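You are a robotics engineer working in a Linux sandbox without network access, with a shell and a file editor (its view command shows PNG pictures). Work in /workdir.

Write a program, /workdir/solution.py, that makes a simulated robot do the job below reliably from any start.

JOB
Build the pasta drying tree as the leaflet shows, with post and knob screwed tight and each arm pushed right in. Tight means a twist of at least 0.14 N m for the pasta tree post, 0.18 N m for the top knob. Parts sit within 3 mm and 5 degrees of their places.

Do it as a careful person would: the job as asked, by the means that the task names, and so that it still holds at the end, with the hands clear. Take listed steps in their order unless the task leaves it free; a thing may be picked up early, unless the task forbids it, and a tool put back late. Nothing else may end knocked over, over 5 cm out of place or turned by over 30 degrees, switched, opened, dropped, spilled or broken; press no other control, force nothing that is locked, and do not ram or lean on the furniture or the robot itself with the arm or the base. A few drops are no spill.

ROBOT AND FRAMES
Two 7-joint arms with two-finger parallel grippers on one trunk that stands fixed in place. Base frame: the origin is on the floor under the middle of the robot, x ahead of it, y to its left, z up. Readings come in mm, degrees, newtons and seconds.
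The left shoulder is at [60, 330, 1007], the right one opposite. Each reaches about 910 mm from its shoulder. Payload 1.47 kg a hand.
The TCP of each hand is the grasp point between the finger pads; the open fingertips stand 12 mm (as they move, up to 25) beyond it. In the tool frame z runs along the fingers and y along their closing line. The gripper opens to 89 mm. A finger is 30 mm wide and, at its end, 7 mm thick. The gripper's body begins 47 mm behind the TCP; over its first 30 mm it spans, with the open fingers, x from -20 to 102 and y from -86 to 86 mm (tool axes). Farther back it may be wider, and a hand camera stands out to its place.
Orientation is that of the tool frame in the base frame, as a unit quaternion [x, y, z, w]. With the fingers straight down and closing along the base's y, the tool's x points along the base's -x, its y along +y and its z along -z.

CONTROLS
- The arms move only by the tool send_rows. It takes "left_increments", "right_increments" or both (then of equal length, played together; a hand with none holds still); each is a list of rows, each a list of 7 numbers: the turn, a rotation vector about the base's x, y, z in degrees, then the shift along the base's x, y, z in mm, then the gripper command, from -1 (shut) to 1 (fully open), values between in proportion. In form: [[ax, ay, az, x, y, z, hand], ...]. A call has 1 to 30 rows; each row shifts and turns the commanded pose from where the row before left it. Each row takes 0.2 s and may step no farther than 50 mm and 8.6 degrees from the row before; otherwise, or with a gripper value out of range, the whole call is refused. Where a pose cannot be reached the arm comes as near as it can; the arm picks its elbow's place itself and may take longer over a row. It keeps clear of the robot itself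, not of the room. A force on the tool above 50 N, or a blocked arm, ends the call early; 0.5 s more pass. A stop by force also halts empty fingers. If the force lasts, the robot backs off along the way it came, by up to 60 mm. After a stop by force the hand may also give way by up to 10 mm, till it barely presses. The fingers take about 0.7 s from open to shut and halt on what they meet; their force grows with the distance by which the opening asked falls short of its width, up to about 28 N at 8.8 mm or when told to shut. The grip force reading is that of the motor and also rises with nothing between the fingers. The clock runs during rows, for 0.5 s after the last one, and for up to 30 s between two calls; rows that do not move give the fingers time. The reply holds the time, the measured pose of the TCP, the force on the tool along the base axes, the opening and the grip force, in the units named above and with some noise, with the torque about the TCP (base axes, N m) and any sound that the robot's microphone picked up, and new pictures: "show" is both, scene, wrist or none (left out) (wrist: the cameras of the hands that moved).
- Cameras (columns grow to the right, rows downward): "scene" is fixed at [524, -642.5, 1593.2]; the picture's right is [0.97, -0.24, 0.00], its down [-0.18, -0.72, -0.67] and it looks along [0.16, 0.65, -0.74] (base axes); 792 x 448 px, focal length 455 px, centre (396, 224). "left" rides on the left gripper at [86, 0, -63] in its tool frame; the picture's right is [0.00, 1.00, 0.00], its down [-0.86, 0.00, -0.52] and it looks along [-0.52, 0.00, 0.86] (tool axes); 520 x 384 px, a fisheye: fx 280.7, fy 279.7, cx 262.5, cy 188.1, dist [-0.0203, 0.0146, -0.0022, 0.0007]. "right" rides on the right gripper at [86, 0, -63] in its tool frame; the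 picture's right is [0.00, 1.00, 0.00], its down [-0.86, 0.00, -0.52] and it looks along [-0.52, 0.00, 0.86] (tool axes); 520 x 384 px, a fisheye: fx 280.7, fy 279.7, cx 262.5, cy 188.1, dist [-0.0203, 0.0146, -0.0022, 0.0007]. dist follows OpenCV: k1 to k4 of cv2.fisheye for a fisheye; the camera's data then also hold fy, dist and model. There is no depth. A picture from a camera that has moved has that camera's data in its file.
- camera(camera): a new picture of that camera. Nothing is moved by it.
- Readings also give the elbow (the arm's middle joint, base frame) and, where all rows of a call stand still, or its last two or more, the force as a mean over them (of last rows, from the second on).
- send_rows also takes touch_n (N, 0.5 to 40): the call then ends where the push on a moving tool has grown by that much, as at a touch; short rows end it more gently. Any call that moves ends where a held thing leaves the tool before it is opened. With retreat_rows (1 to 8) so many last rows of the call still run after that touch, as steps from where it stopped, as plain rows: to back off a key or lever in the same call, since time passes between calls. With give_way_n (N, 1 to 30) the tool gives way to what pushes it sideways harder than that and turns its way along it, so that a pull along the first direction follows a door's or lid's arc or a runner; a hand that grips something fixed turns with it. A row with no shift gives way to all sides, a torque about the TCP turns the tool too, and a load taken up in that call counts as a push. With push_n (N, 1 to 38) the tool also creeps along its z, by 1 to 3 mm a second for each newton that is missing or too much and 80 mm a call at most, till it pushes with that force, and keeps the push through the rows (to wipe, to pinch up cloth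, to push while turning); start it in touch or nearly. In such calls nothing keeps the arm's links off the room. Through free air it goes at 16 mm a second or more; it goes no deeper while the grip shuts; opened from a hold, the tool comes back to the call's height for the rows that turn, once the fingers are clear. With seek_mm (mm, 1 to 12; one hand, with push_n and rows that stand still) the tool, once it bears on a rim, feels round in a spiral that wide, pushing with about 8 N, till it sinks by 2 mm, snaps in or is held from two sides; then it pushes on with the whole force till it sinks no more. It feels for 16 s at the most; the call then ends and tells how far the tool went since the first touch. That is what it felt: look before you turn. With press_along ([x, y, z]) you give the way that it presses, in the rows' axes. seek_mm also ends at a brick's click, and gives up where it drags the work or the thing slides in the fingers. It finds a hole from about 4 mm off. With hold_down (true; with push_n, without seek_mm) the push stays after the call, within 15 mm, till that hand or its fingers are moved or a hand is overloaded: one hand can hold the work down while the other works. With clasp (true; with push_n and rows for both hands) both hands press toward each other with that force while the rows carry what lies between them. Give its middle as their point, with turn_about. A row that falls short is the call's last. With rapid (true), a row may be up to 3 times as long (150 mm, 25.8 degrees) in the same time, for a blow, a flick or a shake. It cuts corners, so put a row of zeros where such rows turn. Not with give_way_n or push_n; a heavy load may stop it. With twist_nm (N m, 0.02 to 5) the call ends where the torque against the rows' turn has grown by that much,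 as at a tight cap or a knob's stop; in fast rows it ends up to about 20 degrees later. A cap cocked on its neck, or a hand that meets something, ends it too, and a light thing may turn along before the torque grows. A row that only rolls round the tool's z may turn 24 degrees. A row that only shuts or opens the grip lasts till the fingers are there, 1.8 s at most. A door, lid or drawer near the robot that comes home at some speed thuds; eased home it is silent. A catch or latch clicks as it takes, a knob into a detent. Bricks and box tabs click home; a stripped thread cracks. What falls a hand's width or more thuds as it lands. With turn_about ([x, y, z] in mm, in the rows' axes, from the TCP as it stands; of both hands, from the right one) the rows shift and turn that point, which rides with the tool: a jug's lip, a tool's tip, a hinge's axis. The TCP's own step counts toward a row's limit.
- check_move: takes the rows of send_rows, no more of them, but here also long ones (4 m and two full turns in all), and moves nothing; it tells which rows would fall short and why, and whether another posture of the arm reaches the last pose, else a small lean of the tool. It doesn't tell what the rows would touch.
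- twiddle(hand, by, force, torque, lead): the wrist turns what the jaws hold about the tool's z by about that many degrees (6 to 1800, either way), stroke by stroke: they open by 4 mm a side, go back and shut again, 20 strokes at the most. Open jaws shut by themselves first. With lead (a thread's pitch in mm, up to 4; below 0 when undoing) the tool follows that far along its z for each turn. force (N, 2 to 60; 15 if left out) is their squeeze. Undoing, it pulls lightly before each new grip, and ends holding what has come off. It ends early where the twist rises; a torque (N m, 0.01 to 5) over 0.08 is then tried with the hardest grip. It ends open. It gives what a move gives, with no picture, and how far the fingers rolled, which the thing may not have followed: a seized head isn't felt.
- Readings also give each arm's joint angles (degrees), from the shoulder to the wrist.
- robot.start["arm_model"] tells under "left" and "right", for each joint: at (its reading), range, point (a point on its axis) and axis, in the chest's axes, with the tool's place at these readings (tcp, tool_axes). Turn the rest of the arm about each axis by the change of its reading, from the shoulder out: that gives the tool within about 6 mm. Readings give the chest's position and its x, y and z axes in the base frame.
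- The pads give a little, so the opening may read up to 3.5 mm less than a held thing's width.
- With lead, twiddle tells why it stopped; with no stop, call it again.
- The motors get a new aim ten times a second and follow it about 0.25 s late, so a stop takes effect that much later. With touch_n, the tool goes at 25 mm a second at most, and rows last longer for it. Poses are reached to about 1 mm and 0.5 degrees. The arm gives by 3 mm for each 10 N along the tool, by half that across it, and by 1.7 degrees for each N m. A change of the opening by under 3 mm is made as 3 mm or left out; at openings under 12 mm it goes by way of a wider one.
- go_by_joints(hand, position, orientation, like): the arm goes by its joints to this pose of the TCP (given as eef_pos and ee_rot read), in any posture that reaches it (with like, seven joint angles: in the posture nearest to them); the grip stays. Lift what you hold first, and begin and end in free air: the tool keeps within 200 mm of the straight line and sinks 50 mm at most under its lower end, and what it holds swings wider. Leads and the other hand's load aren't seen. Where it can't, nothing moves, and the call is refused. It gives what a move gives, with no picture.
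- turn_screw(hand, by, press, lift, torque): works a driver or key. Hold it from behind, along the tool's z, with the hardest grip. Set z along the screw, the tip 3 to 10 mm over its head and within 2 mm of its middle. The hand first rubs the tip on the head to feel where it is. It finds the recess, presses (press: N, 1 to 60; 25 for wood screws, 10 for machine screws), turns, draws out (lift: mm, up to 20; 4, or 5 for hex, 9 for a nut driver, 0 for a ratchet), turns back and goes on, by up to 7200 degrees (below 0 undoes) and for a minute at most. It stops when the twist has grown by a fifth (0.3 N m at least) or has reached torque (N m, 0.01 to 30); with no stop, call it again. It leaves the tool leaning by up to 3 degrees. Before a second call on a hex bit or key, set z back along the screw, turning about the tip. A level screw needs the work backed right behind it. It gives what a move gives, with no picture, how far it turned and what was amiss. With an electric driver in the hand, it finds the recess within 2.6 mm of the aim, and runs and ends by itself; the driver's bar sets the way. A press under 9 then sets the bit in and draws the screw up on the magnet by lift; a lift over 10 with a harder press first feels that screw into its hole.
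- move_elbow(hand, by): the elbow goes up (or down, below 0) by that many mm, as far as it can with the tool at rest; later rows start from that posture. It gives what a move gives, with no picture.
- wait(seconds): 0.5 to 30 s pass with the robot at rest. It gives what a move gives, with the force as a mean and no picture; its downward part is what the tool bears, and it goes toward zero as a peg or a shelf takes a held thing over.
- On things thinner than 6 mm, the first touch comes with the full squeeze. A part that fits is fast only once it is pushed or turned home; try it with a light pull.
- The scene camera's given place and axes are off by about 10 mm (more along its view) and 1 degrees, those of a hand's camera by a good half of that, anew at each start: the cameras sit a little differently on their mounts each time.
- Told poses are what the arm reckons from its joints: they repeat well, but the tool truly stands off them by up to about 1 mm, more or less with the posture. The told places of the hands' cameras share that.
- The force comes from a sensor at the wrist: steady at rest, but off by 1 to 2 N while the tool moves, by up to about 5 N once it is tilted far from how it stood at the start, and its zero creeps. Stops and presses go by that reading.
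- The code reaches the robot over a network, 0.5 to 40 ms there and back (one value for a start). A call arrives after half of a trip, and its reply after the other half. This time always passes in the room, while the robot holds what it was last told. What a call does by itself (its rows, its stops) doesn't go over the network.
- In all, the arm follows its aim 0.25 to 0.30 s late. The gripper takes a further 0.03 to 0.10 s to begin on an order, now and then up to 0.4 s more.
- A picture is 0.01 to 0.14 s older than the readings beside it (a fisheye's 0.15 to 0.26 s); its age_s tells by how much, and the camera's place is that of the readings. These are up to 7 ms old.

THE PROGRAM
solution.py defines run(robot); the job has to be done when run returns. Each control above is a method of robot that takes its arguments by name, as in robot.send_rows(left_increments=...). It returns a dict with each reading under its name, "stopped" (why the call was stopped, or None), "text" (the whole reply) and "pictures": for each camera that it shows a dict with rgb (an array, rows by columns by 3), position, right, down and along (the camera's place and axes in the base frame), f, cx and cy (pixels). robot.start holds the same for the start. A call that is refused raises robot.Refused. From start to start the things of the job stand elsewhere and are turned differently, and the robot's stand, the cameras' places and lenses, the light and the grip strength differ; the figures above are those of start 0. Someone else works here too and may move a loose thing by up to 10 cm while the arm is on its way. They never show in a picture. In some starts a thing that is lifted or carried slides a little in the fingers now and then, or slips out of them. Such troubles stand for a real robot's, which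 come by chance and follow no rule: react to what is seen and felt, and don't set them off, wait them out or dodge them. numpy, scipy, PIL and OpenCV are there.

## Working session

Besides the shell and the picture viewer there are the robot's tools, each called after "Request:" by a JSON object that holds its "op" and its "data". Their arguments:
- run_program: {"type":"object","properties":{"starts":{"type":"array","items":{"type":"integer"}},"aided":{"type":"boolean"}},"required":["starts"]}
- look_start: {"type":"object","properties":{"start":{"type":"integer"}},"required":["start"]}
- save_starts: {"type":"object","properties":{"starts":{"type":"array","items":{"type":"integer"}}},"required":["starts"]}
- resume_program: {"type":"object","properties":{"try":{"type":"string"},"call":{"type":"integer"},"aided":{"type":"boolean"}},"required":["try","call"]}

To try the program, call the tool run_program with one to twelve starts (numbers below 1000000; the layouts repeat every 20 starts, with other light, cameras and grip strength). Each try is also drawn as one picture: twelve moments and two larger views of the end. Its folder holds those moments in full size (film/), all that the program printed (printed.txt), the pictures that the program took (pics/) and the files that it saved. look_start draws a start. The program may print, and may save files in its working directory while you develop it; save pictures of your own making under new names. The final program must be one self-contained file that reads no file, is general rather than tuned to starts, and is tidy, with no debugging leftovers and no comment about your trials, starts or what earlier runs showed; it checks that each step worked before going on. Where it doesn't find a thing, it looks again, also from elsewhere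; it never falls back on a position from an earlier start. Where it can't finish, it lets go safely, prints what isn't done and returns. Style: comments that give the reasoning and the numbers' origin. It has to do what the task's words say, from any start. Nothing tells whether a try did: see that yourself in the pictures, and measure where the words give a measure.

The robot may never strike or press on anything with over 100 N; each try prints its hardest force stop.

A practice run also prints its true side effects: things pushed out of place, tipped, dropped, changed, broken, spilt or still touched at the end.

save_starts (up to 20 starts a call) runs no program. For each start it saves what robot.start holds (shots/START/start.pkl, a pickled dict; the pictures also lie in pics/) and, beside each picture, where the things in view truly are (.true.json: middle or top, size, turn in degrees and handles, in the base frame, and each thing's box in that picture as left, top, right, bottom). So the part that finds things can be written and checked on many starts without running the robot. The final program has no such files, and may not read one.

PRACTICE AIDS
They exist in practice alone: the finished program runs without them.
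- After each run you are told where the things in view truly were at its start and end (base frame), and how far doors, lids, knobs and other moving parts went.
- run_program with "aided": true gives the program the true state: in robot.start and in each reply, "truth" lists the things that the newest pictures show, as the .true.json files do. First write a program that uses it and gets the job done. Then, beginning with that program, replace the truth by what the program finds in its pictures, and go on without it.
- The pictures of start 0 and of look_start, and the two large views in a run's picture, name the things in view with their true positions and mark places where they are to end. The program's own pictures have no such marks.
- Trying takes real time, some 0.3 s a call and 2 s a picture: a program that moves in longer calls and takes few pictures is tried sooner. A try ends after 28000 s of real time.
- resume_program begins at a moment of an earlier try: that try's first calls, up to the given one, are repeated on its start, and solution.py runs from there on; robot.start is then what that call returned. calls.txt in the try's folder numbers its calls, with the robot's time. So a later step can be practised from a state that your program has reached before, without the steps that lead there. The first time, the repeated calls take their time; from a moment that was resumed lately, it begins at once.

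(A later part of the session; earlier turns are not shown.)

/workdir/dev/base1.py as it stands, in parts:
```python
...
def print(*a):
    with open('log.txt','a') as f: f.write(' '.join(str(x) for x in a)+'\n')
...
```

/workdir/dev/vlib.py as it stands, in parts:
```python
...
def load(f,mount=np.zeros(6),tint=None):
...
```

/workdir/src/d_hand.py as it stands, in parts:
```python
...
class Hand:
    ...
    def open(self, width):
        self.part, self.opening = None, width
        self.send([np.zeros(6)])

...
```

```bash
cd /workdir && cat dev/kin.py dev/dry.py; cat dev/mk.sh; cat dev/res.py
```

```text
import numpy as np
from scipy.spatial.transform import Rotation as Rot
def rodr(a,t):
    K=np.array([[0,-a[2],a[1]],[a[2],0,-a[0]],[-a[1],a[0],0]]); return np.eye(3)+np.sin(t)*K+(1-np.cos(t))*K@K
class Kin:
    def __init__(s,start,h):
        m=start['arm_model'][h]; s.at=np.array(m['at']); s.rng=np.array(m['range'])
        c=np.array(start['chest position']); s.P=np.array(m['point'])+c; s.A=np.array(m['axis']); s.A/=np.linalg.norm(s.A,axis=1)[:,None]
        s.tcp=np.array(m['tcp'])+c; s.R=Rot.from_matrix(np.array(m['tool_axes']).T).as_matrix()
    def fk(s,q):
        R=np.eye(3);t=np.zeros(3);P=[];A=[]
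        for i in range(7):
            p=R@s.P[i]+t;a=R@s.A[i];P.append(p);A.append(a)
            Q=rodr(a,np.radians(q[i]-s.at[i])); R=Q@R; t=Q@(t-p)+p
        return R@s.tcp+t,R@s.R,np.array(P),np.array(A)
    def ik(s,p,R,q0,it=100,margin=3):
        q=np.array(q0,float)
        for _ in range(it):
            x,Q,P,A=s.fk(q)
            e=np.r_[p-x,200*Rot.from_matrix(R@Q.T).as_rotvec()]
            if np.linalg.norm(e)<0.05: break
            J=np.vstack([np.cross(A,x-P).T,200*A.T])
            dq=np.degrees(J.T@np.linalg.solve(J@J.T+100*np.eye(6),e)); dq*=min(1,15/np.abs(dq).max())
            q=np.clip(q+dq,s.rng[:,0]+margin,s.rng[:,1]-margin)
        return q,np.linalg.norm(e)
# kinematic dry run of the real Job code: python dev/dry.py starts... [v]
import sys,pickle,json,glob,os
sys.path.insert(0,'/workdir/dev')
from kin import Kin
exec(''.join(open(f).read() for f in sorted(glob.glob('/workdir/src/*.py'))))
np.set_printoptions(precision=0,suppress=True,linewidth=200)
exec(os.environ.get('SET',''))
KEY={FOOT:'foot',POST:'post',HEX:'six',SQUARE:'square',SPACER:'spacer',KNOB:'knob',LONG:'long',SHORT:'short'}
VERB='v' in sys.argv
def who():
    f=sys._getframe(2)
    while f.f_code.co_name in('send','send_rows','move','shift','feel','swing','open','<genexpr>','play'): f=f.f_back
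    return f.f_code.co_name
class Fake:
    class Refused(Exception): pass
    def __init__(s,n):
        st=pickle.load(open(f'/workdir/shots/{n}/start.pkl','rb')); s.K={h:Kin(st,h) for h in(LEFT,RIGHT)}
        s.q={h:np.array(st[h+'_joint angles']) for h in s.K}; s.gap={h:88.8 for h in s.K}; s.start=s.read(); s.job=None; s.stat={}
    def read(s):
        r={'stopped':None}
        for h,k in s.K.items():
            x,R,P,A=k.fk(s.q[h]); r.update({h+'_eef_pos':x,h+'_ee_rot':Rotation.from_matrix(R).as_quat(),h+'_joint angles':s.q[h],h+'_finger_gap':s.gap[h]})
        return r
    def note(s,key,v,w,q):
        if key not in s.stat or v<s.stat[key][0]: s.stat[key]=(v,w,q.copy())
    def go_by_joints(s,hand,position,orientation,like):
        s.q[hand],e=s.K[hand].ik(np.array(position),Rotation.from_quat(orientation).as_matrix(),like); assert e<1; return s.read()
    def send_rows(s,turn_about=None,**k):
        h=LEFT if 'left_increments' in k else RIGHT; kin=s.K[h]; q=s.q[h]; x,R,_,_=kin.fk(q); w=who(); hand=getattr(s.job,h)
        rows=np.array(k[h+'_increments']); P=surface(s.job.tree.things()) if s.job.tree else []
        if hand.opening: s.gap[h]=hand.opening
        c=None if turn_about is None else x+turn_about
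        for row in rows:
            if not row[:6].any(): continue
            q0=q; n=2
            for _ in range(n):
                Q=turn(row[:3],1/n); R=Q@R; x=x+row[3:6]/n if c is None else c+Q@(x-c)
                q,e=kin.ik(x,R,q,it=6,margin=0)
            X,_,PP,A=kin.fk(q); Jm=np.vstack([np.cross(A,X-PP).T,200*A.T]); tool=Pose(x,R)
            s.note('err',-e,w,q); s.note('limit',np.minimum(q-kin.rng[:,0],kin.rng[:,1]-q)[[0,1,2,4,5,6]].min(),w,q); s.note('J4',q[3],w,q)
            s.note('sv',np.linalg.svd(Jm)[1][-1],w,q); s.note('speed',-np.abs(q-q0).max(),w,q)
            if len(P):
                s.note('hand',clearance(tool,s.gap[h],P) if w not in('lower','stroke','screw','inspect_','bring_near') else 99,w,q)
                links=np.vstack([np.linspace(PP[3],PP[4],8),np.linspace(PP[4],PP[6],4)])
                s.note('links',np.linalg.norm(links[:,None]-P[::5],axis=2).min()-55,w,q); s.note('linkz',links[:,2].min()-55-740,w,q)
                if hand.part in(LONG,SHORT) and w not in('push','enter'):
                    rod=(tool*hand.hold)(np.outer(np.linspace(hand.part.low,hand.part.high,25),UP)); s.note('rod',np.linalg.norm(rod[:,None]-P,axis=2).min()-5,w,q)
        s.q[h]=q
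        if VERB and rows[:,:6].any(): print('     ',w,h[0],x,q)
        return s.read()
def dry(n,seed=None):
    global find,refit,free_spot
    rob=Fake(n); job=rob.job=Job(rob); tr=json.load(open(f'/workdir/shots/{n}/pics/000_scene.true.json'))['things']; loose={}
    rs=np.random.RandomState(seed or 0)
    for p,k in KEY.items():
        X=[x for x in tr if k in x['name']]
        loose[p]=[lying(x['centre'],x['yaw']+(90 if p is POST else 0)) if p in(POST,LONG,SHORT) else standing(x['centre'],x['yaw']+(90 if p is HEX else 0)) for x in X]
        if not X: return print(n,'lacks',k)
    loose[FOOT][0].p[2]=740
    if loose[POST][0].axis[0]<0: loose[POST][0]=lying(loose[POST][0].p,azimuth_of(-loose[POST][0].axis))
    find=lambda view,kind,count,built: loose[kind]
    refit=lambda view,part,pose:(pose,1)
    gap=(loose[POST][0].p[1]+loose[HEX][0].p[1])/2
    free_spot=lambda *a: vec(max(640,loose[LONG][0].p[0]-80),np.clip(40,gap-35,gap+35),740)
    Hand.look=lambda s:None
    def shut_on(s,w): s.opening=0; rob.gap[s.side]=w; s.readings.update(rob.read()); return True
    Hand.shut_on=shut_on
    def take(s,hand,part,pose,*a):
        r=take0(s,hand,part,pose,*a); loose[part].remove(pose); return r
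    Job.take=take
    def calibrate(s,hand):
        foot=loose[FOOT][0]; hand.move(Pose([560,120*hand.sign,1060],lean(0,31)))
        for azimuth,tilt,distance,aside in ((-35,50,300,(0,70)),(0,20,260,(-40,0)),(35,45,300,(0,-70)),(0,45,230,(20,0))):
            azimuth+=hand.bearing(foot.p); hand.move(aimed_at(standing(foot.p,azimuth)(vec(*aside,28)),azimuth,tilt,distance))
        return foot
    Job.calibrate=calibrate; Job.sight_tree=lambda *a,**k:None; Job.sight_arm=lambda *a:11
    Tree.measure=lambda s,view,part,f:(s.pose_of(part),1); Tree.locate=lambda *a,**k:True
    def lower(s,hand,z): hand.shift((z-hand.load[0][1].p[2])*UP,step=10)
    Job.lower=lower
    def push(s,hand,hub,hole): hand.shift(heading(s.tree.hole_azimuth(hub,hole))*(s.tip(hand,hub,hole)-SEAT)); return True
    Job.push=push
    done=[0]
    def stroke(s,hand,width,degrees,step,twist):
        if done[0]>1500: return 3
        stroke0(s,hand,width,degrees,step,twist); done[0]+=degrees
    Job.stroke=stroke
    worst={}
    for name,step,*a in job.steps():
        rob.stat={}; done[0]=0
        if VERB: print('==',name)
        try: job.tried=None; step(*a)
        except Setback as e: print(n,name,'SETBACK',e,rob.q); job.back_off()
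        lim=dict(err=-1,limit=20,J4=35,sv=35,speed=-25,hand=8,links=30,linkz=0,rod=6)
        bad=[f'{k} {v:.0f} {w} {q}' for k,(v,w,q) in rob.stat.items() if v<lim[k]]
        if bad: print(n,name,'|',' | '.join(bad))
take0,stroke0=Job.take,Job.stroke
for n in sys.argv[1:]:
    if n!='v': dry(int(n))
#!/bin/sh
# mk.sh final | dev [experiment file]
cd /workdir
if [ "$1" = final ]; then cat src/*.py > solution.py; else cat src/*.py dev/trace.py $2 > solution.py; fi
python -m py_compile solution.py && wc -l solution.py
# res.py run look-number experiment.py : dev build that resumes with the program's state at that look (or state call number: sNNN)
import sys,glob,pickle,subprocess
run,n,exp=sys.argv[1:4]
S=sorted(glob.glob(f'runs/{run}/state_*.pk'))
if n[0]=='s':
    d=pickle.load(open(f'runs/{run}/state_%04d.pk'%int(n[1:]),'rb')); d['held']=None
else:
    d=pickle.load(open(S[0],'rb')); l=pickle.load(open(glob.glob(f'runs/{run}/{n}_*.pkl')[0],'rb'))
    d.update(l['tree']); d['held']=l['held'] and (l['side'],*l['held']); d['n']=int(n)
    d['mounts']=[(m,t,0 if l['held'] and l['side']==h else l['last'][h+'_finger_gap']) for (m,t,o),h in zip(d['mounts'],('left','right'))]
    print([x.strip() for x in open(f'runs/{run}/log.txt') if x.startswith('LOOK '+n)])
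open('/tmp/exp.py','w').write('STATE=%r\n'%pickle.dumps(d)+open(exp).read())
subprocess.run(['dev/mk.sh','dev','/tmp/exp.py'])
```

```bash
cd /workdir && cat dev/trace.py; cat dev/vlib.py; cat dev/show.py; cat dev/st.sh dev/tl.sh; ls runs | tail -20
```

```text
# ================================================================ DEV TRACE
import pickle as _pk, sys as _sys, time as _time, traceback as _tb
np.set_printoptions(precision=1, suppress=True, linewidth=220)
KEY={FOOT:'foot',POST:'post',HEX:'six',SQUARE:'square',SPACER:'spacer',KNOB:'knob',LONG:'long',SHORT:'short'}
class T: n=0; truth=None; calls=0; job=None; last=None
def log(*a):
    with open('log.txt','a') as f: f.write(' '.join(('%.2f'%x if isinstance(x,float) else str(x)) for x in a)+'\n')
def _who(skip=('send','move','shift','feel','swing','stir','open','shut_on','look','_send','_look','_move','w','left','<genexpr>')):
    f=_sys._getframe(1); inner=''
    while f.f_code.co_name in skip: 
        if f.f_code.co_name[0]!='_' and f.f_code.co_name!='send': inner=f.f_code.co_name
        f=f.f_back
    return '%s.%s'%(f.f_code.co_name,inner)
def _true(part,p):
    c=[x for x in (T.truth or []) if KEY[part] in x['name']]
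    return min(c,key=lambda x:norm(p-x['centre'])) if c else None
_send0=Hand.send
def _send(s,rows,**o):
    try: return _send0(s,rows,**o)
    finally:
        r=s.readings; w=_who()
        if not w.endswith('.look'):
            log('  ',w,s.side[0],'t%d'%r['time'],s.pose.p,'az%.1f'%wrap(facing(s.pose)),'F',s.reading('ft_force'),'Tz%.2f'%s.reading('torque')[2],'g%.1f'%s.gap,'J',*np.int32(s.reading('joint angles')),('STOP '+r['stopped'][:60]) if r.get('stopped') else '', *[l for l in r['text'].split('\n') if 'sound' in l or 'hear' in l or 'short' in l])
Hand.send=_send
_cam=None
_look0=Hand.look
def _look(s):
    v=_look0(s); T.n+=1; w=_who(('look','_look','sight_tree','w')).split('.')[0]
    v.name='%03d_%s'%(T.n,w); v.truth=T.truth
    tr=T.job.tree
    st=None if tr is None else dict(frame=(tr.frame.p,tr.frame.R),stack={KEY[k]:(p.p,p.R) for k,p in tr.stack.items()},arms={KEY[h]:[i for g,i in tr.arms if g is h] for h in (HEX,SQUARE)})
    _pk.dump(dict(pic=v.picture,last={k:x for k,x in s.readings.items() if k not in('pictures',)},truth=T.truth,mount=s.mount,tint=s.tint,side=s.side,tree=st,held=(KEY[s.part],s.hold.p,s.hold.R) if s.part else None),open(v.name+'.pkl','wb'))
    log('LOOK',v.name,'t%d'%s.readings['time'],'call',T.calls)
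    if s.part:
        p=s.load[0][1]; x=_true(s.part,p.p)
        if x: log('   held-true',p.p-x['centre'],'ztop',x['foot_top_z'],'tilt',x['tilt'],'yaw',x['yaw'])
    on=[x for x in T.truth or [] if x['centre'][2]>800 or 'foot' in x['name']]
    ax=[x for x in on if 'post' in x['name'] and x['tilt'] is not None]
    if on and w not in('take','survey','calibrate'):
        c=vec(*ax[0]['centre']) if ax else None
        log('   TRUE',*[('%s r%.1f z%d y%d;'%(x['name'][:1].upper(),norm((vec(*x['centre'])-c)[:2]),x['centre'][2],x['yaw']) if 'drying' in x['name'] and c is not None else '%s %s y%d t%d;'%(x['name'].replace('pasta tree ','')[:4],np.int32(x['centre']),x['yaw'],x['tilt'])) for x in on])
    return v
Hand.look=_look
_refit0=refit
def refit(view,part,pose,others=(),*a,**k):
    p,s=_refit0(view,part,pose,others,*a,**k)
    if _sys._getframe(1).f_code.co_name not in('find','<listcomp>'):
        x=_true(part,p.p); log('   refit',part.name,'s',s,'moved',p.p-pose.p,'err',x and p.p-x['centre'])
    return p,s
_find0=find
def find(view,part,*a,**k):
    F=_find0(view,part,*a,**k)
    e=[norm(p.p-_true(part,p.p)['centre']) if _true(part,p.p) else -1 for p in F]
    log('   find',part.name,len(F),np.array(e)); return F
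_cal0=calibrate
def calibrate(views,foot):
    r=_cal0(views,foot); x=_true(FOOT,foot.p); log('   CAL',np.round(r[0],2).tolist(),r[1].p,'s',r[2],x and x['centre']); return r
_loc0=Tree.locate
def _loc(s,view,*a,**k):
    f=s.frame; r=_loc0(s,view,*a,**k); x=_true(POST if POST in s.stack else FOOT,f.p); h=_true(HEX,f.p)
    log('   locate',r,'by',(s.frame.p-f.p)[:2],'%.1f'%wrap(s.frame.yaw-f.yaw),'err',x and (s.frame.p-x['centre'])[:2],HEX in s.stack and h and '%.1f'%wrap(s.pose_of(HEX).yaw-h['yaw'],30),'s',agreement(view,s.shape(s.stack),s.frame,s.arm_things()+list(a[0] if a else ()))); return r
Tree.locate=_loc
_fit0=fit
def fit(views,part,pose,*a,**k):
    p,s=_fit0(views,part,pose,*a,**k); w=_sys._getframe(1).f_code.co_name
    if w=='check_hold': log('   hold',part.name,'d',p.p-pose.p,'pitch %.1f'%(turn_between(pose.R,p.R)@views[0].tool.R[:,1]),'s',s,'prior',agreement(views[0],part,pose))
    if w=='measure':
        x=_true(part,p.p); log('   measure',part.name,'d',p.p-pose.p,'%.1f'%wrap(p.yaw-pose.yaw),'err',x and p.p-x['centre'],'s',s)
    return p,s
_sa0=Job.sight_arm
def _sa(s,hand,hub,hole):
    part=ARM_OF[hub]; r=_sa0(s,hand,hub,hole); x=_true(part,s.tree.arm_pose(hub,hole).p); h=_true(hub,s.tree.frame.p)
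    log('   ARM tip',r if r is None else float(r),'true',x and h and norm((vec(*x['centre'])-h['centre'])[:2])-part.length/2); return r
Job.sight_arm=_sa
_mv0=Hand.move
def _move(s,*goals,**k):
    tr=T.job.tree
    if tr is not None and len(tr.stack)>1:
        P=surface(tr.things()); path=[s.pose,*goals]; c=[]
        for a,b in zip(path,path[1:]):
            t=np.r_[b.p-a.p,turn_between(a.R,b.R)]
            c+=[clearance(a.nudged(t*u),max(s.opening,s.gap),P) for u in np.linspace(0,1,8)]
        if min(c)<min(c[0],c[-1],15)-1: log('   NEAR',_who(),np.array(c))
    if not all(s.reaches(g) for g in goals): log('   FAR',_who(),goals[-1].p)
    return _mv0(s,*goals,**k)
Hand.move=_move
_si=Setback.__init__
def _setback(s,*a): log('SETBACK',*a); _si(s,*a)
Setback.__init__=_setback
def _step(name):
    f=getattr(Job,name)
    def w(s,*a,**k):
        log('== STEP',name,*[getattr(x,'name',getattr(x,'side',x)) for x in a],'call',T.calls,'t',s.left.readings['time'])
        if s.tree is not None:
            tr=s.tree
            _pk.dump(dict(mounts=[(h.mount,h.tint,h.opening) for h in (s.left,s.right)],trays=[s.trays[h] for h in (s.left,s.right)],frame=(tr.frame.p,tr.frame.R),stack={KEY[k]:(p.p,p.R) for k,p in tr.stack.items()},arms={KEY[h]:[i for g,i in tr.arms if g is h] for h in (HEX,SQUARE)},n=T.n),open('state_%04d.pk'%T.calls,'wb'))
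        return f(s,*a,**k)
    setattr(Job,name,w)
for _n in ('get_ready','set_post','thread','screw','bring_near','add_arm'): _step(_n)
class _Robot:
    def __init__(s,r): s._r=r; s.start=r.start; s.Refused=r.Refused
    def __getattr__(s,n):
        f=getattr(s._r,n)
        def g(**k):
            T.calls+=1; r=f(**k)
            if n=='camera':
                t=r.get('truth'); T.truth=t.get('things',t) if isinstance(t,dict) else t
            return r
        return g
_ji=Job.__init__
def _jinit(s,r): _ji(s,r); T.job=s
Job.__init__=_jinit
def restore(robot):
    job=Job(robot); d=_pk.loads(STATE); K={v:k for k,v in KEY.items()}
    for h,(m,t,o),tray in zip((job.left,job.right),d['mounts'],d['trays']): h.mount,h.tint,h.opening=m,t,o; job.trays[h]=tray
    job.tree=Tree(Pose(*d['frame'])); job.tree.stack={K[k]:Pose(*p) for k,p in d['stack'].items()}
    job.tree.arms={(K[h],i) for h,a in d['arms'].items() for i in a}; T.n=d['n']
    if d['held']:
        h=getattr(job,d['held'][0]); h.part=K[d['held'][1]]; h.hold=Pose(*d['held'][2:])
    return job
_run0=run
def run(robot):
    t=_time.process_time()
    try: (experiment if 'experiment' in globals() else _run0)(_Robot(robot))
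    except Exception: log(_tb.format_exc()); print(_tb.format_exc()[-400:])
    log('END cpu',_time.process_time()-t,'calls',T.calls)
import pickle,glob,sys,time
for _f in ('a_geo','b_parts','c_view'): exec(open('/workdir/src/%s.py'%_f).read())
np.set_printoptions(precision=2,suppress=True,linewidth=200)
TINT={}
def load(f,mount=np.zeros(6),tint=None):
    d=pickle.load(open(f,'rb')); l=d['last']
    h=min(('left','right'),key=lambda h:norm(np.array(l[h+'_eef_pos'])-d['pic']['position']))
    if isinstance(mount,dict): mount=mount[h]
    if tint is None:
        k=f.rsplit('/',1)[0]+'/c%s0.pkl'%h[0]
        if k not in TINT: TINT[k]=table_tint(load(k,mount,0))
        tint=TINT[k]
    v=View(d['pic'],Pose(l[h+'_eef_pos'],Rotation.from_quat(l[h+'_ee_rot']).as_matrix()),l[h+'_finger_gap'],mount,tint); v.truth=d['truth']; v.hand=h; v.name=f; return v
def true(v,n): return [x for x in v.truth if n in x['name']]
RUNS=sorted(glob.glob('runs/01[67]_start*'),key=lambda s:int(s.split('start')[1]))
MOUNTS=pickle.load(open('dev/mounts.pkl','rb'))
KEY={FOOT:'foot',POST:'post',HEX:'six',SQUARE:'square',SPACER:'spacer',KNOB:'knob',LONG:'long',SHORT:'short'}
def draw(v,things,sc=2,others=(),text=''):
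    hidden=v.blind
    im=cv2.resize(v.rgb[...,::-1],None,fx=sc,fy=sc,interpolation=cv2.INTER_CUBIC)
    cs,_=cv2.findContours(cv2.resize(np.uint8(hidden),None,fx=sc,fy=sc),cv2.RETR_LIST,cv2.CHAIN_APPROX_NONE); cv2.drawContours(im,cs,-1,(255,0,255),1)
    for part,pose in things:
        P,W=v.contour(part,pose,[o for o in others if o[1] is not pose])
        if len(P)==0: continue
        px,n,s=v.edges(P,W,2); q=v.project(P); ok=(np.linalg.norm(px-q,axis=1)<0.9)&(s>WEAK_EDGE)
        for p,o in zip(q,ok): cv2.circle(im,tuple(np.int32(np.round((p+.5)*sc-.5))),1 if sc>2 else 0,(0,255,0) if o else (0,0,255),-1)
    cv2.putText(im,v.name[5:-4]+' '+text,(4,16),0,0.55,(0,255,255),1)
    return im
def sheet(ims,cols,out='v/a.png'):
    h,w=ims[0].shape[:2]; M=np.zeros((h*-(-len(ims)//cols),w*cols,3),np.uint8)
    for k,i in enumerate(ims): M[k//cols*h:k//cols*h+h,k%cols*w:k%cols*w+w]=i
    cv2.imwrite(out,M)
for _f in ('d_hand','e_tree'): exec(open('/workdir/src/%s.py'%_f).read())
PART={v:k for k,v in KEY.items()}
def load2(f):
    f=glob.glob(f+'*.pkl')[0] if not f.endswith('.pkl') else f
    d=pickle.load(open(f,'rb')); l=d['last']; h=d['side']
    v=View(d['pic'],Pose(l[h+'_eef_pos'],Rotation.from_quat(l[h+'_ee_rot']).as_matrix()),l[h+'_finger_gap'],d['mount'],d['tint']); v.truth=d['truth']; v.name=f; v.side=h; v.last=l
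    v.tree=None
    if d['tree']:
        t=d['tree']; v.tree=Tree(Pose(*t['frame'])); v.tree.stack={PART[k]:Pose(*p) for k,p in t['stack'].items()}
        v.tree.arms={(PART[h],i) for h,a in t['arms'].items() for i in a}
    v.load=[(PART[d['held'][0]],v.tool*Pose(*d['held'][1:]))] if d['held'] else []
    return v
# show.py cols scale run/num ... : saved looks with the program's model drawn in
exec(open('dev/vlib.py').read())
ims=[]
for f in sys.argv[3:]:
    v=load2('runs/'+f); th=(v.tree.things() if v.tree else [])+v.load
    ims.append(draw(v,th,float(sys.argv[2]),th))
sheet(ims,int(sys.argv[1]))
#!/bin/sh
# st.sh run step-number : the log of one step
awk -v n=$2 '/== STEP/{c++} c==n' /workdir/runs/$1/log.txt
#!/bin/sh
# tl.sh run lines : the end of a log, short
grep -vE "take.move" /workdir/runs/$1/log.txt | tail -$2 | sed 's/stopped in row/row/; s/ (.* hand): the force on the tool changed/ touch/' | cut -c1-${3:-160}
018_start1
019_start0
020_start1
020_start2
020_start5
020_start6
021_start5
022_start5
023_start1
023_start2
023_start5
023_start6
024_start2
025_start2
026_start2
027_start2
028_start2
029_start2
030_start2
031_start2
```

```bash
cd /workdir && for r in 1 2 5 6; do echo "-- $r"; grep -E "STEP|SETBACK|END" runs/023_start$r/log.txt | cut -c1-100 | head -50 | tr '\n' ';' | cut -c1-1800; echo; done; dev/st.sh 023_start2 3 | grep -E "stroke.swing|screw.move" | cut -c1-150 | head -40
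```

```text
-- 1
== STEP get_ready call 0 t 0.00;== STEP set_post call 41 t 51.80;== STEP screw post 4 0.20 call 72 t 91.20;SETBACK the tree isn't where it was;== STEP screw post 4 0.20 call 128 t 176.40;SETBACK the tree isn't where it was;== STEP screw post 4 0.20 call 164 t 227.70;SETBACK the post didn't get tight;== STEP screw post 4 0.20 call 551 t 762.30;== STEP thread six-sided hub call 586 t 807.90;== STEP thread spacer call 621 t 853.60;== STEP thread square hub call 652 t 897.90;== STEP thread knob call 688 t 944.50;== STEP screw knob 6 0.25 call 722 t 989.00;== STEP add_arm left six-sided hub long arm call 953 t 1314.80;== STEP add_arm left six-sided hub long arm call 985 t 1355.50;SETBACK a long arm isn't seen to be right in;== STEP add_arm left six-sided hub long arm call 1049 t 1438.10;== STEP add_arm left six-sided hub long arm call 1061 t 1450.00;== STEP add_arm left six-sided hub long arm call 1108 t 1509.50;== STEP add_arm left six-sided hub long arm call 1153 t 1569.10;== STEP add_arm left six-sided hub long arm call 1194 t 1623.00;== STEP add_arm right square hub short arm call 1226 t 1664.80;== STEP add_arm right square hub short arm call 1263 t 1710.00;SETBACK a short arm isn't seen to be right in;== STEP add_arm right square hub short arm call 1304 t 1773.80;== STEP add_arm right square hub short arm call 1317 t 1789.60;== STEP add_arm right square hub short arm call 1394 t 1885.60;END cpu 21.60 calls 1430;

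-- 2
== STEP get_ready call 0 t 0.00;== STEP set_post call 43 t 53.00;== STEP screw post 4 0.20 call 79 t 99.60;== STEP thread six-sided hub call 329 t 460.90;== STEP thread spacer call 366 t 512.30;== STEP thread square hub call 401 t 558.30;== STEP thread knob call 436 t 602.30;== STEP screw knob 6 0.25 call 468 t 641.90;== STEP add_arm left six-sided hub long arm call 698 t 964.60;== STEP add_arm left six-sided hub long arm call 730 t 1005.80;== STEP add_arm left six-sided hub long arm call 775 t 1062.10;== STEP add_arm left six-sided hub long arm call 822 t 1124.60;== STEP add_arm left six-sided hub long arm call 855 t 1171.40;== STEP add_arm left six-sided hub long arm call 894 t 1223.60;== STEP add_arm right square hub short arm call 929 t 1267.80;== STEP add_arm right square hub short arm call 965 t 1311.70;SETBACK a short arm didn't go in;== STEP add_arm right square hub short arm call 1052 t 1420.50;SETBACK a short arm isn't seen to be right in;== STEP add_arm right square hub short arm call 1098 t 1482.20;== STEP add_arm right square hub short arm call 1111 t 1498.00;== STEP add_arm right square hub short arm call 1144 t 1542.40;END cpu 20.81 calls 1204;

-- 5
== STEP get_ready call 0 t 0.00;== STEP set_post call 40 t 47.20;== STEP screw post 4 0.20 call 76 t 95.50;SETBACK the tree isn't where it was;== STEP screw post 4 0.20 call 160 t 220.30;SETBACK the tree isn't where it was;== STEP screw post 4 0.20 call 181 t 254.30;SETBACK the tree isn't where it was;== STEP screw post 4 0.20 call 198 t 281.60;SETBACK the tree isn't where it was;== STEP screw post 4 0.20 call 256 t 366.20;== STEP thread six-sided hub call 282 t 395.60;SETBACK the tree isn't where it was;SETBACK the right hand met something on its way;SETBACK the right hand met something on its way;SETBACK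 the right hand met something on its way;== STEP thread six-sided hub call 310 t 432.30;SETBACK the right hand met something on its way;SETBACK the right hand met something on its way;SETBACK the right hand met something on its way;== STEP thread six-sided hub call 322 t 451.10;SETBACK the tree isn't where it was;SETBACK the right hand fell short of its aim;== STEP thread six-sided hub call 353 t 493.20;SETBACK the tree isn't where it was;SETBACK the right hand met something on its way;SETBACK the right hand met something on its way;SETBACK the right hand met something on its way;== STEP thread six-sided hub call 377 t 519.30;SETBACK the right hand met something on its way;SETBACK the left hand met something on its way;SETBACK the right hand fell short of its aim;== STEP thread six-sided hub call 391 t 540.10;SETBACK the tree isn't where it was;SETBACK the right hand met something on its way;SETBACK the right hand met something on its way;SETBACK the right hand met something on its way;SETBACK the right hand met something on its way;SETBACK the right hand fell short of its aim;SETBACK the right hand fell short of its aim;END cpu 7.52 calls 420;

-- 6
== STEP get_ready call 0 t 0.00;== STEP set_post call 41 t 47.90;== STEP screw post 4 0.20 call 77 t 95.20;== STEP thread six-sided hub call 440 t 616.20;== STEP thread spacer call 475 t 663.40;SETBACK the spacer didn't go on;== STEP thread spacer call 521 t 738.10;SETBACK the right hand fell short of its aim;SETBACK the right hand fell short of its aim;== STEP thread spacer call 541 t 764.30;SETBACK the right hand fell short of its aim;SETBACK the right hand fell short of its aim;== STEP thread spacer call 561 t 790.80;SETBACK the right hand fell short of its aim;SETBACK the right hand fell short of its aim;== STEP thread spacer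 call 583 t 815.20;SETBACK the right hand fell short of its aim;SETBACK the right hand fell short of its aim;== STEP thread spacer call 602 t 839.30;SETBACK the right hand fell short of its aim;SETBACK the right hand fell short of its aim;END cpu 11.16 calls 621;

   screw.move l t108 [625.2  66.9 924.6] az-25.2 F [ 0.   0.9 -0.7] Tz-0.22 g50.4 J 52 37 -33 132 -5 -60 21 
   screw.move l t110 [689.9  36.8 890.8] az-25.1 F [ 0.   0.1 -0.4] Tz-0.11 g50.4 J 47 49 -29 114 -4 -55 24 
   screw.move l t113 [688.6  36.4 889.8] az35.2 F [-0.1  0.4 -0.6] Tz-0.10 g50.4 J 90 91 -82 90 17 35 81 
   screw.move l t114 [688.6  37.4 889.9] az35.1 F [ 0.   0.6 -0.7] Tz-0.11 g50.4 J 90 91 -82 90 17 34 81 
   screw.move l t115 [689.6  36.9 889.7] az35.0 F [ 0.2  0.8 -0.6] Tz-0.12 g50.4 J 90 92 -82 90 17 35 81 
   screw.move l t127 [688.9  36.3 892.9] az-25.0 F [ 0.4  0.6 -0.9] Tz-0.19 g40.0 J -3 52 38 114 6 -55 -33 
   screw.move l t128 [689.9  37.1 889.6] az-24.9 F [ 0.2  0.4 -0.4] Tz-0.17 g40.0 J -3 53 38 113 5 -55 -33 
   screw.move l t143 [689.8  36.4 889.3] az35.0 F [-0.2  0.7 -0.5] Tz-0.13 g40.0 J 90 104 -92 88 40 41 69 
   screw.move l t144 [690.   37.3 889.6] az35.1 F [0.1 0.4 0. ] Tz-0.09 g40.0 J 90 103 -91 88 38 40 69 
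   screw.move l t145 [690.   37.4 889.9] az35.1 F [ 0.   0.6 -0.5] Tz-0.11 g40.0 J 90 103 -91 88 38 40 69 
   screw.move l t155 [690.5  37.6 891.2] az-24.9 F [ 0.4  0.2 -0.5] Tz-0.15 g40.0 J 39 47 -19 114 -2 -54 15 
   screw.move l t157 [690.   37.4 889.8] az-25.3 F [ 0.   0.7 -0.3] Tz-0.19 g40.0 J 39 47 -19 114 -3 -55 15 
   screw.move l t158 [689.9  37.2 889.7] az-24.7 F [ 0.   0.8 -0.2] Tz-0.20 g40.0 J 39 47 -19 114 -2 -55 15 
   screw.move l t172 [689.9  36.3 889.9] az34.9 F [ 0.2  0.7 -0.1] Tz-0.12 g40.0 J 90 92 -82 90 18 35 80 
   screw.move l t173 [690.2  37.5 888.7] az34.8 F [ 0.1  0.6 -0.3] Tz-0.11 g40.0 J 90 92 -82 90 18 34 80 
   screw.move l t185 [690.7  36.  892.4] az-24.9 F [ 0.2  0.7 -0.2] Tz-0.21 g40.0 J -3 53 39 113 6 -55 -33 
   screw.move l t187 [690.1  39.2 888.8] az-24.8 F [ 0.1  0.7 -0.3] Tz-0.19 g40.0 J -4 53 38 114 5 -55 -33 
   screw.move l t188 [689.3  37.1 889.5] az-25.3 F [ 0.5  0.5 -0.3] Tz-0.18 g40.0 J -4 53 38 114 4 -55 -33 
   screw.move l t189 [689.6  37.8 889. ] az-24.9 F [ 0.   0.8 -0.3] Tz-0.19 g40.0 J -4 53 38 114 6 -55 -33 
   screw.move l t205 [689.8  37.6 889.3] az35.1 F [-0.1  0.9 -0.4] Tz-0.16 g40.0 J 90 104 -92 88 40 40 69 
   screw.move l t206 [689.8  38.6 888.9] az35.0 F [ 0.1  0.8 -0.4] Tz-0.13 g40.0 J 90 103 -91 88 37 40 69 
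   screw.move l t207 [689.6  38.9 888. ] az35.1 F [ 0.   0.9 -0.3] Tz-0.15 g40.0 J 90 103 -90 89 38 39 70 
   screw.move l t219 [689.6  39.1 889.4] az-25.3 F [ 0.2  0.6 -0.1] Tz-0.20 g40.0 J -12 59 50 113 6 -56 -45 
   screw.move l t225 [689.8  36.8 889.1] az35.3 F [-0.1  1.1 -0.5] Tz-0.19 g40.0 J 90 97 -86 89 28 37 75 
   screw.move l t226 [689.7  38.7 887.7] az35.2 F [ 0.   0.8 -0.2] Tz-0.14 g40.0 J 90 97 -86 89 28 37 75 
   screw.move l t227 [690.   36.9 888.1] az34.7 F [ 0.   0.9 -0.4] Tz-0.15 g40.0 J 91 98 -86 89 28 36 75 
   screw.move l t236 [690.8  37.4 891.2] az-25.1 F [ 0.1  0.7 -0.4] Tz-0.19 g40.0 J 56 55 -43 113 -7 -56 37 
   screw.move l t238 [689.2  36.2 888.1] az-25.1 F [ 0.1  0.6 -0.5] Tz-0.18 g40.0 J 56 55 -42 113 -6 -56 37 
   screw.move l t239 [690.2  37.2 888. ] az-24.5 F [ 0.2  0.6 -0.4] Tz-0.19 g40.0 J 56 55 -42 113 -5 -55 37 
   screw.move l t240 [689.9  36.2 888.7] az-25.1 F [ 0.2  0.5 -0.6] Tz-0.19 g40.0 J 56 56 -42 113 -5 -56 37 
   screw.move l t253 [689.8  35.7 888.7] az35.3 F [ 0.2  0.7 -0.2] Tz-0.11 g40.0 J 90 104 -92 87 39 41 69 
   screw.move l t254 [689.9  36.3 888.2] az34.9 F [ 0.   0.7 -0.6] Tz-0.12 g40.0 J 90 103 -90 88 37 40 70 
   screw.move l t269 [690.   36.5 887.7] az35.1 F [-0.4  0.9 -0.8] Tz-0.18 g40.0 J -4 95 88 90 -167 119 100 
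   screw.move l t281 [690.8  38.7 887.6] az-24.8 F [ 0.5  1.2 -1. ] Tz-0.23 g40.0 J -7 56 43 113 6 -56 -38 
   screw.move l t286 [689.6  34.  887.5] az34.8 F [ 0.   0.7 -0.2] Tz-0.13 g40.0 J 90 96 -85 89 25 36 77 
   screw.move l t287 [689.9  35.  887.2] az35.2 F [-0.1  0.8 -0.2] Tz-0.15 g40.0 J 90 96 -85 89 25 37 77 
   screw.move l t297 [690.2  35.2 889.6] az-25.1 F [0.  0.6 0. ] Tz-0.19 g40.0 J 58 56 -45 113 -6 -55 39 
   screw.move l t300 [690.6  34.5 886.8] az-25.1 F [ 0.   0.5 -0.2] Tz-0.17 g40.0 J 58 57 -44 113 -6 -56 39 
   screw.move l t301 [689.6  34.7 886.8] az-24.8 F [ 0.1  0.3 -0.1] Tz-0.15 g40.0 J 58 57 -44 113 -5 -56 39 
   screw.move l t302 [689.7  34.5 887.3] az-25.1 F [-0.1  0.5 -0.3] Tz-0.16 g40.0 J 58 56 -44 113 -6 -56 39 
```

```bash
cd /workdir && SET="POSTURE=vec(0,0,0,110,0,70,0)" python dev/dry.py 0 2 6 8 | cut -c1-260; python - <<'E'
import pickle,numpy as np
st=pickle.load(open('/workdir/shots/0/start.pkl','rb'))
for h in('left',):
    for k,v in st['arm_model'][h].items(): print(k,np.round(np.array(v,float),2).tolist() if not isinstance(v,str) else v)
E
```

```text
0 finding the foot | sv 17 calibrate [ 31.  24. -21. 120. -56. -15.  55.] | speed -26 calibrate [  1.   2.  15. 125.  34.  16. -40.]
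0 the post on the foot | limit 7 set_post [ -6.  50.  30. 134.  -6. -88. -22.] | sv 6 set_post [ -2.   3.  13. 141.  17.  -5. -12.]
0 the post tight SETBACK the left hand fell short of its aim {'left': array([ 175.,  -91., -104.,   52.,   26.,  -95.,  -73.]), 'right': array([ -5., -17., -14., 126.,   9.,  42., -25.])}
0 the post tight | err -267 screw [ 175.  -92. -101.   52.   23.  -95.  -75.] | limit 0 screw [ 175.  -60. -133.  108.   26.  -69.  -47.] | sv 8 park [  9. -12. -10. 138. -69. -15.  59.] | speed -44 park [ 53. -26. -50. 140. -66.   3.  46.] | links -5 screw [ 
0 the tree in reach SETBACK the post isn't seen at its new place {'left': array([-26.,  15.,  21., 133., -73., -50.,  31.]), 'right': array([ -5., -17., -14., 126.,   9.,  42., -25.])}
0 the tree in reach | limit 7 park [ -34.   10.   11.   86. -168.  -56.  152.] | sv 9 inspect [ -3.  -5.  25. 140. -14. -11.  15.] | speed -29 inspect [-23. -16.  52. 152.   8. -31.   8.]
0 the six-sided hub on the post | err -4 inspect [ -12.    0.   46.  125. -175.   15.  175.] | limit 0 inspect [ -12.    0.   46.  125. -175.   15.  175.] | sv 7 thread [ -4.   1.  32. 127. -30.  -4.  28.] | speed -60 inspect [   9.   11.   21.  106. -136.   -
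0 the spacer on the post | err -7 rise [  -2.   -4.   36.  120. -175.    7.  175.] | limit 0 rise [ -10.   -2.   44.  123. -175.   11.  175.] | sv 12 inspect [ 13.   5.  19. 122. -18.  -3.  15.] | speed -33 inspect [ 46.   3. -13. 134.  -3. -19.   3.]
0 the square hub on the post | err -5 inspect [  21.   -2.   13.  122. -175.    9.  175.] | limit 0 inspect [  21.   -2.   13.  122. -175.    9.  175.] | sv 20 inspect [  19.    2.   12.  115. -145.    3.  146.] | speed -49 inspect [  19.    2.   12.  115. -14
0 the knob on the post | err -2 park [  31.   -7.   -1.  118. -175.   -2.  175.] | limit 0 park [  31.   -7.   -1.  118. -175.   -2.  175.] | sv 12 inspect [ 13.   5.  19. 122. -18.  -3.  15.] | speed -33 inspect [ 46.   3. -13. 134.  -3. -19.   3.]
0 the knob tight | sv 4 inspect [ 26.  -2.   8. 132.   4.  -7.  -3.]
0 long arm 1 | sv 20 park [ 31. -13.  -8. 146. -17. -17.  14.]
0 long arm 4 | err -102 add_arm [  89.   14.  -56.  125.  122.   32. -175.] | limit 0 come_down [  43.  -17.  -30.  134.   73.   35. -175.] | speed -30 add_arm [ 106.   44.  -82.  127.  129.   56. -175.]
0 long arm 5 | limit 3 rise [ 107.   69. -114.  143.  121.   96. -172.] | sv 17 rise [ -32.   28.   24.  110.   96.   -0. -112.]
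0 long arm 6 | sv 23 take [ -30.   32.   18.  107.   99.    5. -117.]
0 short arm 2 | sv 17 come_down [ -9. -13.  40. 128. -56.  -3. -12.]
0 short arm 3 | err -55 add_arm [ 29.  16.  16. 106. -78.  64. 175.] | limit 0 come_down [ 15.  23.  57.  91. -80.  92. 175.] | sv 26 park [-19. -19.  46. 136. -49.  -2.   1.]
0 short arm 4 | limit 1 rise [ 86.  13. -31. 103. -61.  72. 174.] | sv 8 rise [  4.   2.  -3. 137.  -6.  -4.   6.]
2 finding the foot | sv 18 calibrate [ 31.  25. -16. 118. -53. -13.  51.] | speed -29 calibrate [ 26.  29.  -3. 110. -52.  -7.  48.]
2 the post on the foot | limit 13 set_post [ 76.  71. -59. 134.  13. -82.  55.] | sv 13 set_post [ 12.   7.  -6. 134. -42.  -3.  47.] | speed -64 set_post [ 70.  22. -70. 133. -59. -24.  72.]
2 the post tight SETBACK the left hand fell short of its aim {'left': array([ 175.,  -91., -103.,   55.,   25.,  -95.,  -73.]), 'right': array([ -6., -17., -14., 126.,   9.,  42., -25.])}
2 the post tight | err -302 screw [ 175.  -91. -103.   55.   25.  -95.  -73.] | limit 0 screw [ 175.  -58. -133.  110.   17.  -62.  -45.] | sv 17 screw [ 38. -15. -19. 140.  39.  -7. -39.] | speed -36 screw [125.  -6. -99. 137.   9. -30. -12.] | links 15 screw
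2 the tree in reach SETBACK the post isn't seen at its new place {'left': array([-16.,  16.,  14., 131., -73., -51.,  33.]), 'right': array([ -6., -17., -14., 126.,   9.,  42., -25.])}
2 the tree in reach | limit 10 park [ -25.   10.    1.   86. -165.  -57.  150.] | sv 6 inspect [ 12.  -3.  14. 138.  -2. -11.   3.] | speed -35 inspect [ -3.  -5.  35. 150.  12. -35.  -4.]
2 the six-sided hub on the post | err -10 inspect [ -15.   -3.   48.  127. -175.   15.  175.] | limit 0 inspect [ -15.   -3.   48.  127. -175.   15.  175.] | sv 7 thread [ -1.  -2.  33. 131.   9.  -5.  -7.] | speed -61 inspect [  -1.   10.   29.  108. -140.   
2 the spacer on the post | err -4 rise [ -11.   -5.   43.  125. -175.   11.  175.] | limit 0 rise [ -11.   -5.   43.  125. -175.   11.  175.] | sv 10 inspect [ 12.   3.  19. 125. -12.  -3.  10.]
2 the square hub on the post | err -5 inspect [  25.   -4.    7.  124. -175.   10.  175.] | limit 0 inspect [  25.   -4.    7.  124. -175.   10.  175.] | sv 19 take [ 38.  43. -34. 106. -66. -10.  89.] | speed -50 inspect [  17.    0.   12.  117. -148.    2.  
2 the knob on the post | err -2 park [  31.   -8.   -2.  120. -175.   -2.  175.] | limit 0 park [  31.   -8.   -2.  120. -175.   -2.  175.] | sv 10 inspect [ 13.   3.  18. 125. -12.  -3.  10.]
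2 the knob tight | sv 6 inspect [ 28.  -4.   5. 134.   7.  -7.  -6.]
2 long arm 1 | sv 23 park [ 34. -10.  -6. 146.  -4. -23.   3.]
2 long arm 4 | err -98 add_arm [  74.   10.  -40.  125.  121.   28. -175.] | limit 0 come_down [  43.  -16.  -27.  133.   76.   34. -175.] | speed -33 add_arm [ 107.   51.  -84.  125.  131.   59. -175.]
2 long arm 5 | limit 3 rise [ 111.   66. -113.  142.  121.   90. -172.] | sv 20 rise [-22.  15.  16. 122.  39.  -3. -43.]
2 long arm 6 | sv 18 rise [-31.  21.  25. 118.  59.  -4. -68.]
2 short arm 1 | sv 31 take [ -2.   2.   8. 130. -20.  11.  25.]
2 short arm 2 | sv 18 come_down [ -5. -15.  34. 132. -46.  -5. -23.]
2 short arm 3 | err -58 add_arm [ 23.  18.  20. 107. -81.  63. 175.] | limit 0 come_down [  6.  21.  64.  96. -80.  90. 175.] | sv 28 take [ -2.   1.   2. 132.   0.   9.  -0.]
2 short arm 4 | limit 1 rise [ 66.   8. -10. 106. -66.  74. 174.] | sv 9 rise [-30.   7.  34. 134.  51.  -7. -50.] | speed -32 take [-36.  15.  42. 133.  53. -14. -56.]
6 finding the foot | sv 26 rise [ 14.  23.   1. 117. -32.  -6.  28.] | speed -29 calibrate [ 20.  27.  -6. 117. -31. -10.  29.]
6 the post on the foot | sv 18 set_post [ 45.  23. -33. 118. -55. -11.  70.] | speed -31 set_post [ 45.  23. -33. 118. -55. -11.  70.]
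6 the post tight | err -337 stroke [175. -96. -94.  44.  16. -95. -79.] | limit 0 stroke [ 175.  -61. -135.  102.   23.  -63.  -47.] | sv 4 park [ 83.   4. -74. 120. -83. -16.  80.] | speed -42 screw [ 71. -11. -50. 134.  45. -14. -47.] | links 20 stroke [ 175
6 the tree in reach | err -6 inspect [  22.   -4.    6.  130. -175.   16.  175.] | limit 0 inspect [  22.   -4.    6.  130. -175.   16.  175.] | sv 8 inspect [ 29.   3. -11. 123. -77.  -6.  75.] | speed -96 inspect [  17.    1.   10.  118. -170.    2.  170.]
6 the six-sided hub on the post | err -2 park [  26.  -11.   -2.  122. -175.   -2.  175.] | limit 0 park [  26.  -11.   -2.  122. -175.   -2.  175.] | sv 9 thread [  5.   2.  27. 126.  28.  -4. -28.]
6 the spacer on the post | sv 8 inspect [ 20.   1.   8. 128.  -1.  -4.   1.] | speed -30 park [ 40. -21. -33. 143. -60.  -6.  46.]
6 the square hub on the post | err -5 inspect [  40.   -7.  -12.  127. -175.   10.  175.] | limit 0 inspect [  40.   -7.  -12.  127. -175.   10.  175.] | sv 19 inspect [  28.   -1.   -7.  121. -101.    2.  104.] | speed -51 inspect [  32.   -2.   -7.  119. -15
6 the knob on the post | limit 0 park [  39.  -12.  -19.  121. -175.   -8.  173.] | sv 8 inspect [ 20.   1.   8. 128.  -1.  -4.   1.]
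6 the knob tight | sv 10 inspect [ 27.  -6.   3. 137.   7.  -7.  -6.]
6 long arm 1 | sv 24 park [ 34. -12. -10. 148.  -1. -22.  -1.]
6 long arm 3 | err -88 add_arm [  50.   13.  -13.  117.  120.   23. -175.] | limit 0 come_down [  11.   -8.    8.  128.   85.   35. -175.] | sv 34 come_down [ -0.  -4.  17. 122.  42.  12. -85.] | speed -30 add_arm [  95.   31.  -61.  114.  126.   36. -175.]
6 long arm 4 | err -8 come_down [-40. -26.  70. 131. -68.  11. 175.] | limit 0 come_down [-40. -26.  70. 131. -68.  11. 175.]
6 long arm 5 | limit 3 rise [-59. -39.  74. 135. -59. -11. 172.] | sv 26 park [-11. -19.  25. 139. -51.   2. 126.]
6 long arm 6 | sv 33 rise [-12.  19.   7. 114.   4.   3.  -8.]
6 short arm 2 | sv 18 come_down [ -0. -14.  25. 141. -32. -13. -42.]
6 short arm 3 | err -57 add_arm [ 23.  13.  11. 112. -82.  55. 175.] | limit 0 come_down [ 11.   6.  44. 105. -70.  74. 175.] | sv 32 park [-22. -16.  56. 140.   6. -12. -61.]
6 short arm 4 | limit 1 rise [ 54.   1.  -3. 114. -69.  70. 174.] | sv 13 take [-40.  31.  38. 113.  73. -10. -90.]
8 finding the foot | sv 13 calibrate [  41.   15.  -26.  121. -111.   -3.  116.] | speed -35 calibrate [   7.   17.    8.  115. -146.   -4.  140.]
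8 the post on the foot | err -13 set_post [ 10.  43.  12. 145.  -3. -95.  -8.] | limit 0 set_post [ 10.  43.  12. 145.  -3. -95.  -8.] | sv 3 set_post [ -2.   1.   9. 144.  -1.  -6.   5.]
8 the post tight | err -4 stroke [ 17.  76. -41.  60. -63. -95.  56.] | limit 0 stroke [ 17.  75. -40.  61. -64. -95.  56.] | sv 3 stroke [ 95.  78. -63. 113.  89. -14.  -1.] | speed -42 screw [ 84.  61. -50. 122.  55. -34.  17.]
8 the tree in reach | sv 9 inspect [  2.  -5.  21. 140.  -8. -11.   9.] | speed -30 park [  5. -27.  10. 148.  60.   4. -55.]
8 the six-sided hub on the post | err -4 inspect [ -10.    0.   44.  125. -175.   15.  175.] | limit 0 inspect [ -10.    0.   44.  125. -175.   15.  175.] | sv 7 thread [ -2.   1.  29. 127. -31.  -4.  30.] | speed -61 inspect [  10.   11.   19.  106. -137.   -
8 the spacer on the post | err -7 rise [  -2.   -3.   35.  120. -175.    7.  175.] | limit 0 rise [  -8.   -2.   42.  123. -175.   11.  175.] | sv 13 inspect [  9.   6.  22. 122. -22.  -3.  18.] | speed -41 inspect [ 50.   3. -17. 134.  -5. -19.   5.]
8 the square hub on the post | err -6 inspect [  14.   -2.   20.  122. -175.    9.  175.] | limit 0 inspect [  14.   -2.   20.  122. -175.    9.  175.] | sv 17 take [ 27.  42. -16. 100. -93.  -0. 109.] | speed -48 inspect [  12.    2.   19.  115. -144.    3.  
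8 the knob on the post | err -3 park [  28.   -7.    2.  118. -175.   -2.  175.] | limit 0 rise [  14.   -3.   19.  119. -175.    6.  175.] | sv 13 inspect [ 10.   6.  21. 122. -21.  -3.  18.] | speed -39 inspect [ 49.   3. -16. 134.  -4. -19.   4.]
8 the knob tight | sv 4 inspect [ 26.  -1.   9. 132.   4.  -7.  -3.]
8 long arm 1 | sv 20 park [ 31. -13.  -8. 145. -18. -17.  14.]
8 long arm 2 | sv 35 take [ -2.   7.  -4. 121.  11.  12. -13.]
8 long arm 4 | err -86 add_arm [  89.    6.  -60.  130.  115.   31. -175.] | limit 0 come_down [  49.  -18.  -35.  134.   71.   33. -175.] | speed -36 add_arm [ 112.   54.  -90.  131.  131.   64. -175.]
8 long arm 5 | limit 3 rise [ 107.   70. -114.  144.  122.   96. -172.] | sv 14 rise [-35.  25.  27. 113.  83.  -3. -95.] | speed -26 take [ -25.   32.   15.  106.  117.    1. -129.]
8 long arm 6 | sv 21 rise [ -30.   28.   16.  109.   94.    3. -108.]
8 short arm 1 | sv 31 take [ -5.   3.  15. 130. -24.  12.  28.]
8 short arm 2 | sv 19 come_down [-13. -14.  44. 129. -50.  -4. -17.]
8 short arm 3 | err -56 add_arm [ 22.  17.  24. 106. -80.  66. 175.] | limit 0 come_down [ 13.  25.  61.  91. -82.  93. 175.] | sv 28 take [ -3.   2.   7. 132.  -3.   9.   4.]
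8 short arm 4 | limit 1 rise [ 77.  12. -20. 102. -63.  74. 174.] | sv 9 rise [-29.   6.  35. 137.  32.  -8. -32.]
at [-41.07, -14.51, -5.2, 126.34, -1.37, 68.02, 134.37]
range [[-175.0, 175.0], [-116.0, 118.0], [-175.0, 175.0], [-3.0, 181.0], [-175.0, 175.0], [-95.0, 178.0], [-175.0, 175.0]]
point [[60.0, 330.0, 0.0], [60.0, 330.0, 0.0], [4.7, 281.8, 283.7], [39.7, 318.6, 296.8], [281.0, 567.6, 241.0], [281.0, 567.6, 241.0], [334.3, 622.0, 144.2]]
axis [[0.0, 0.0, -1.0], [-0.66, 0.75, 0.0], [0.19, 0.16, -0.97], [-0.72, 0.69, -0.02], [-0.65, -0.66, 0.37], [-0.71, 0.7, -0.0], [-0.0, -0.0, 1.0]]
slides [0.0, 0.0, 0.0, 0.0, 0.0, 0.0, 0.0]
tcp [334.6, 622.1, -5.6]
tool_axes [[-1.0, 0.0, -0.0], [0.0, 1.0, 0.0], [0.0, 0.0, -1.0]]
```

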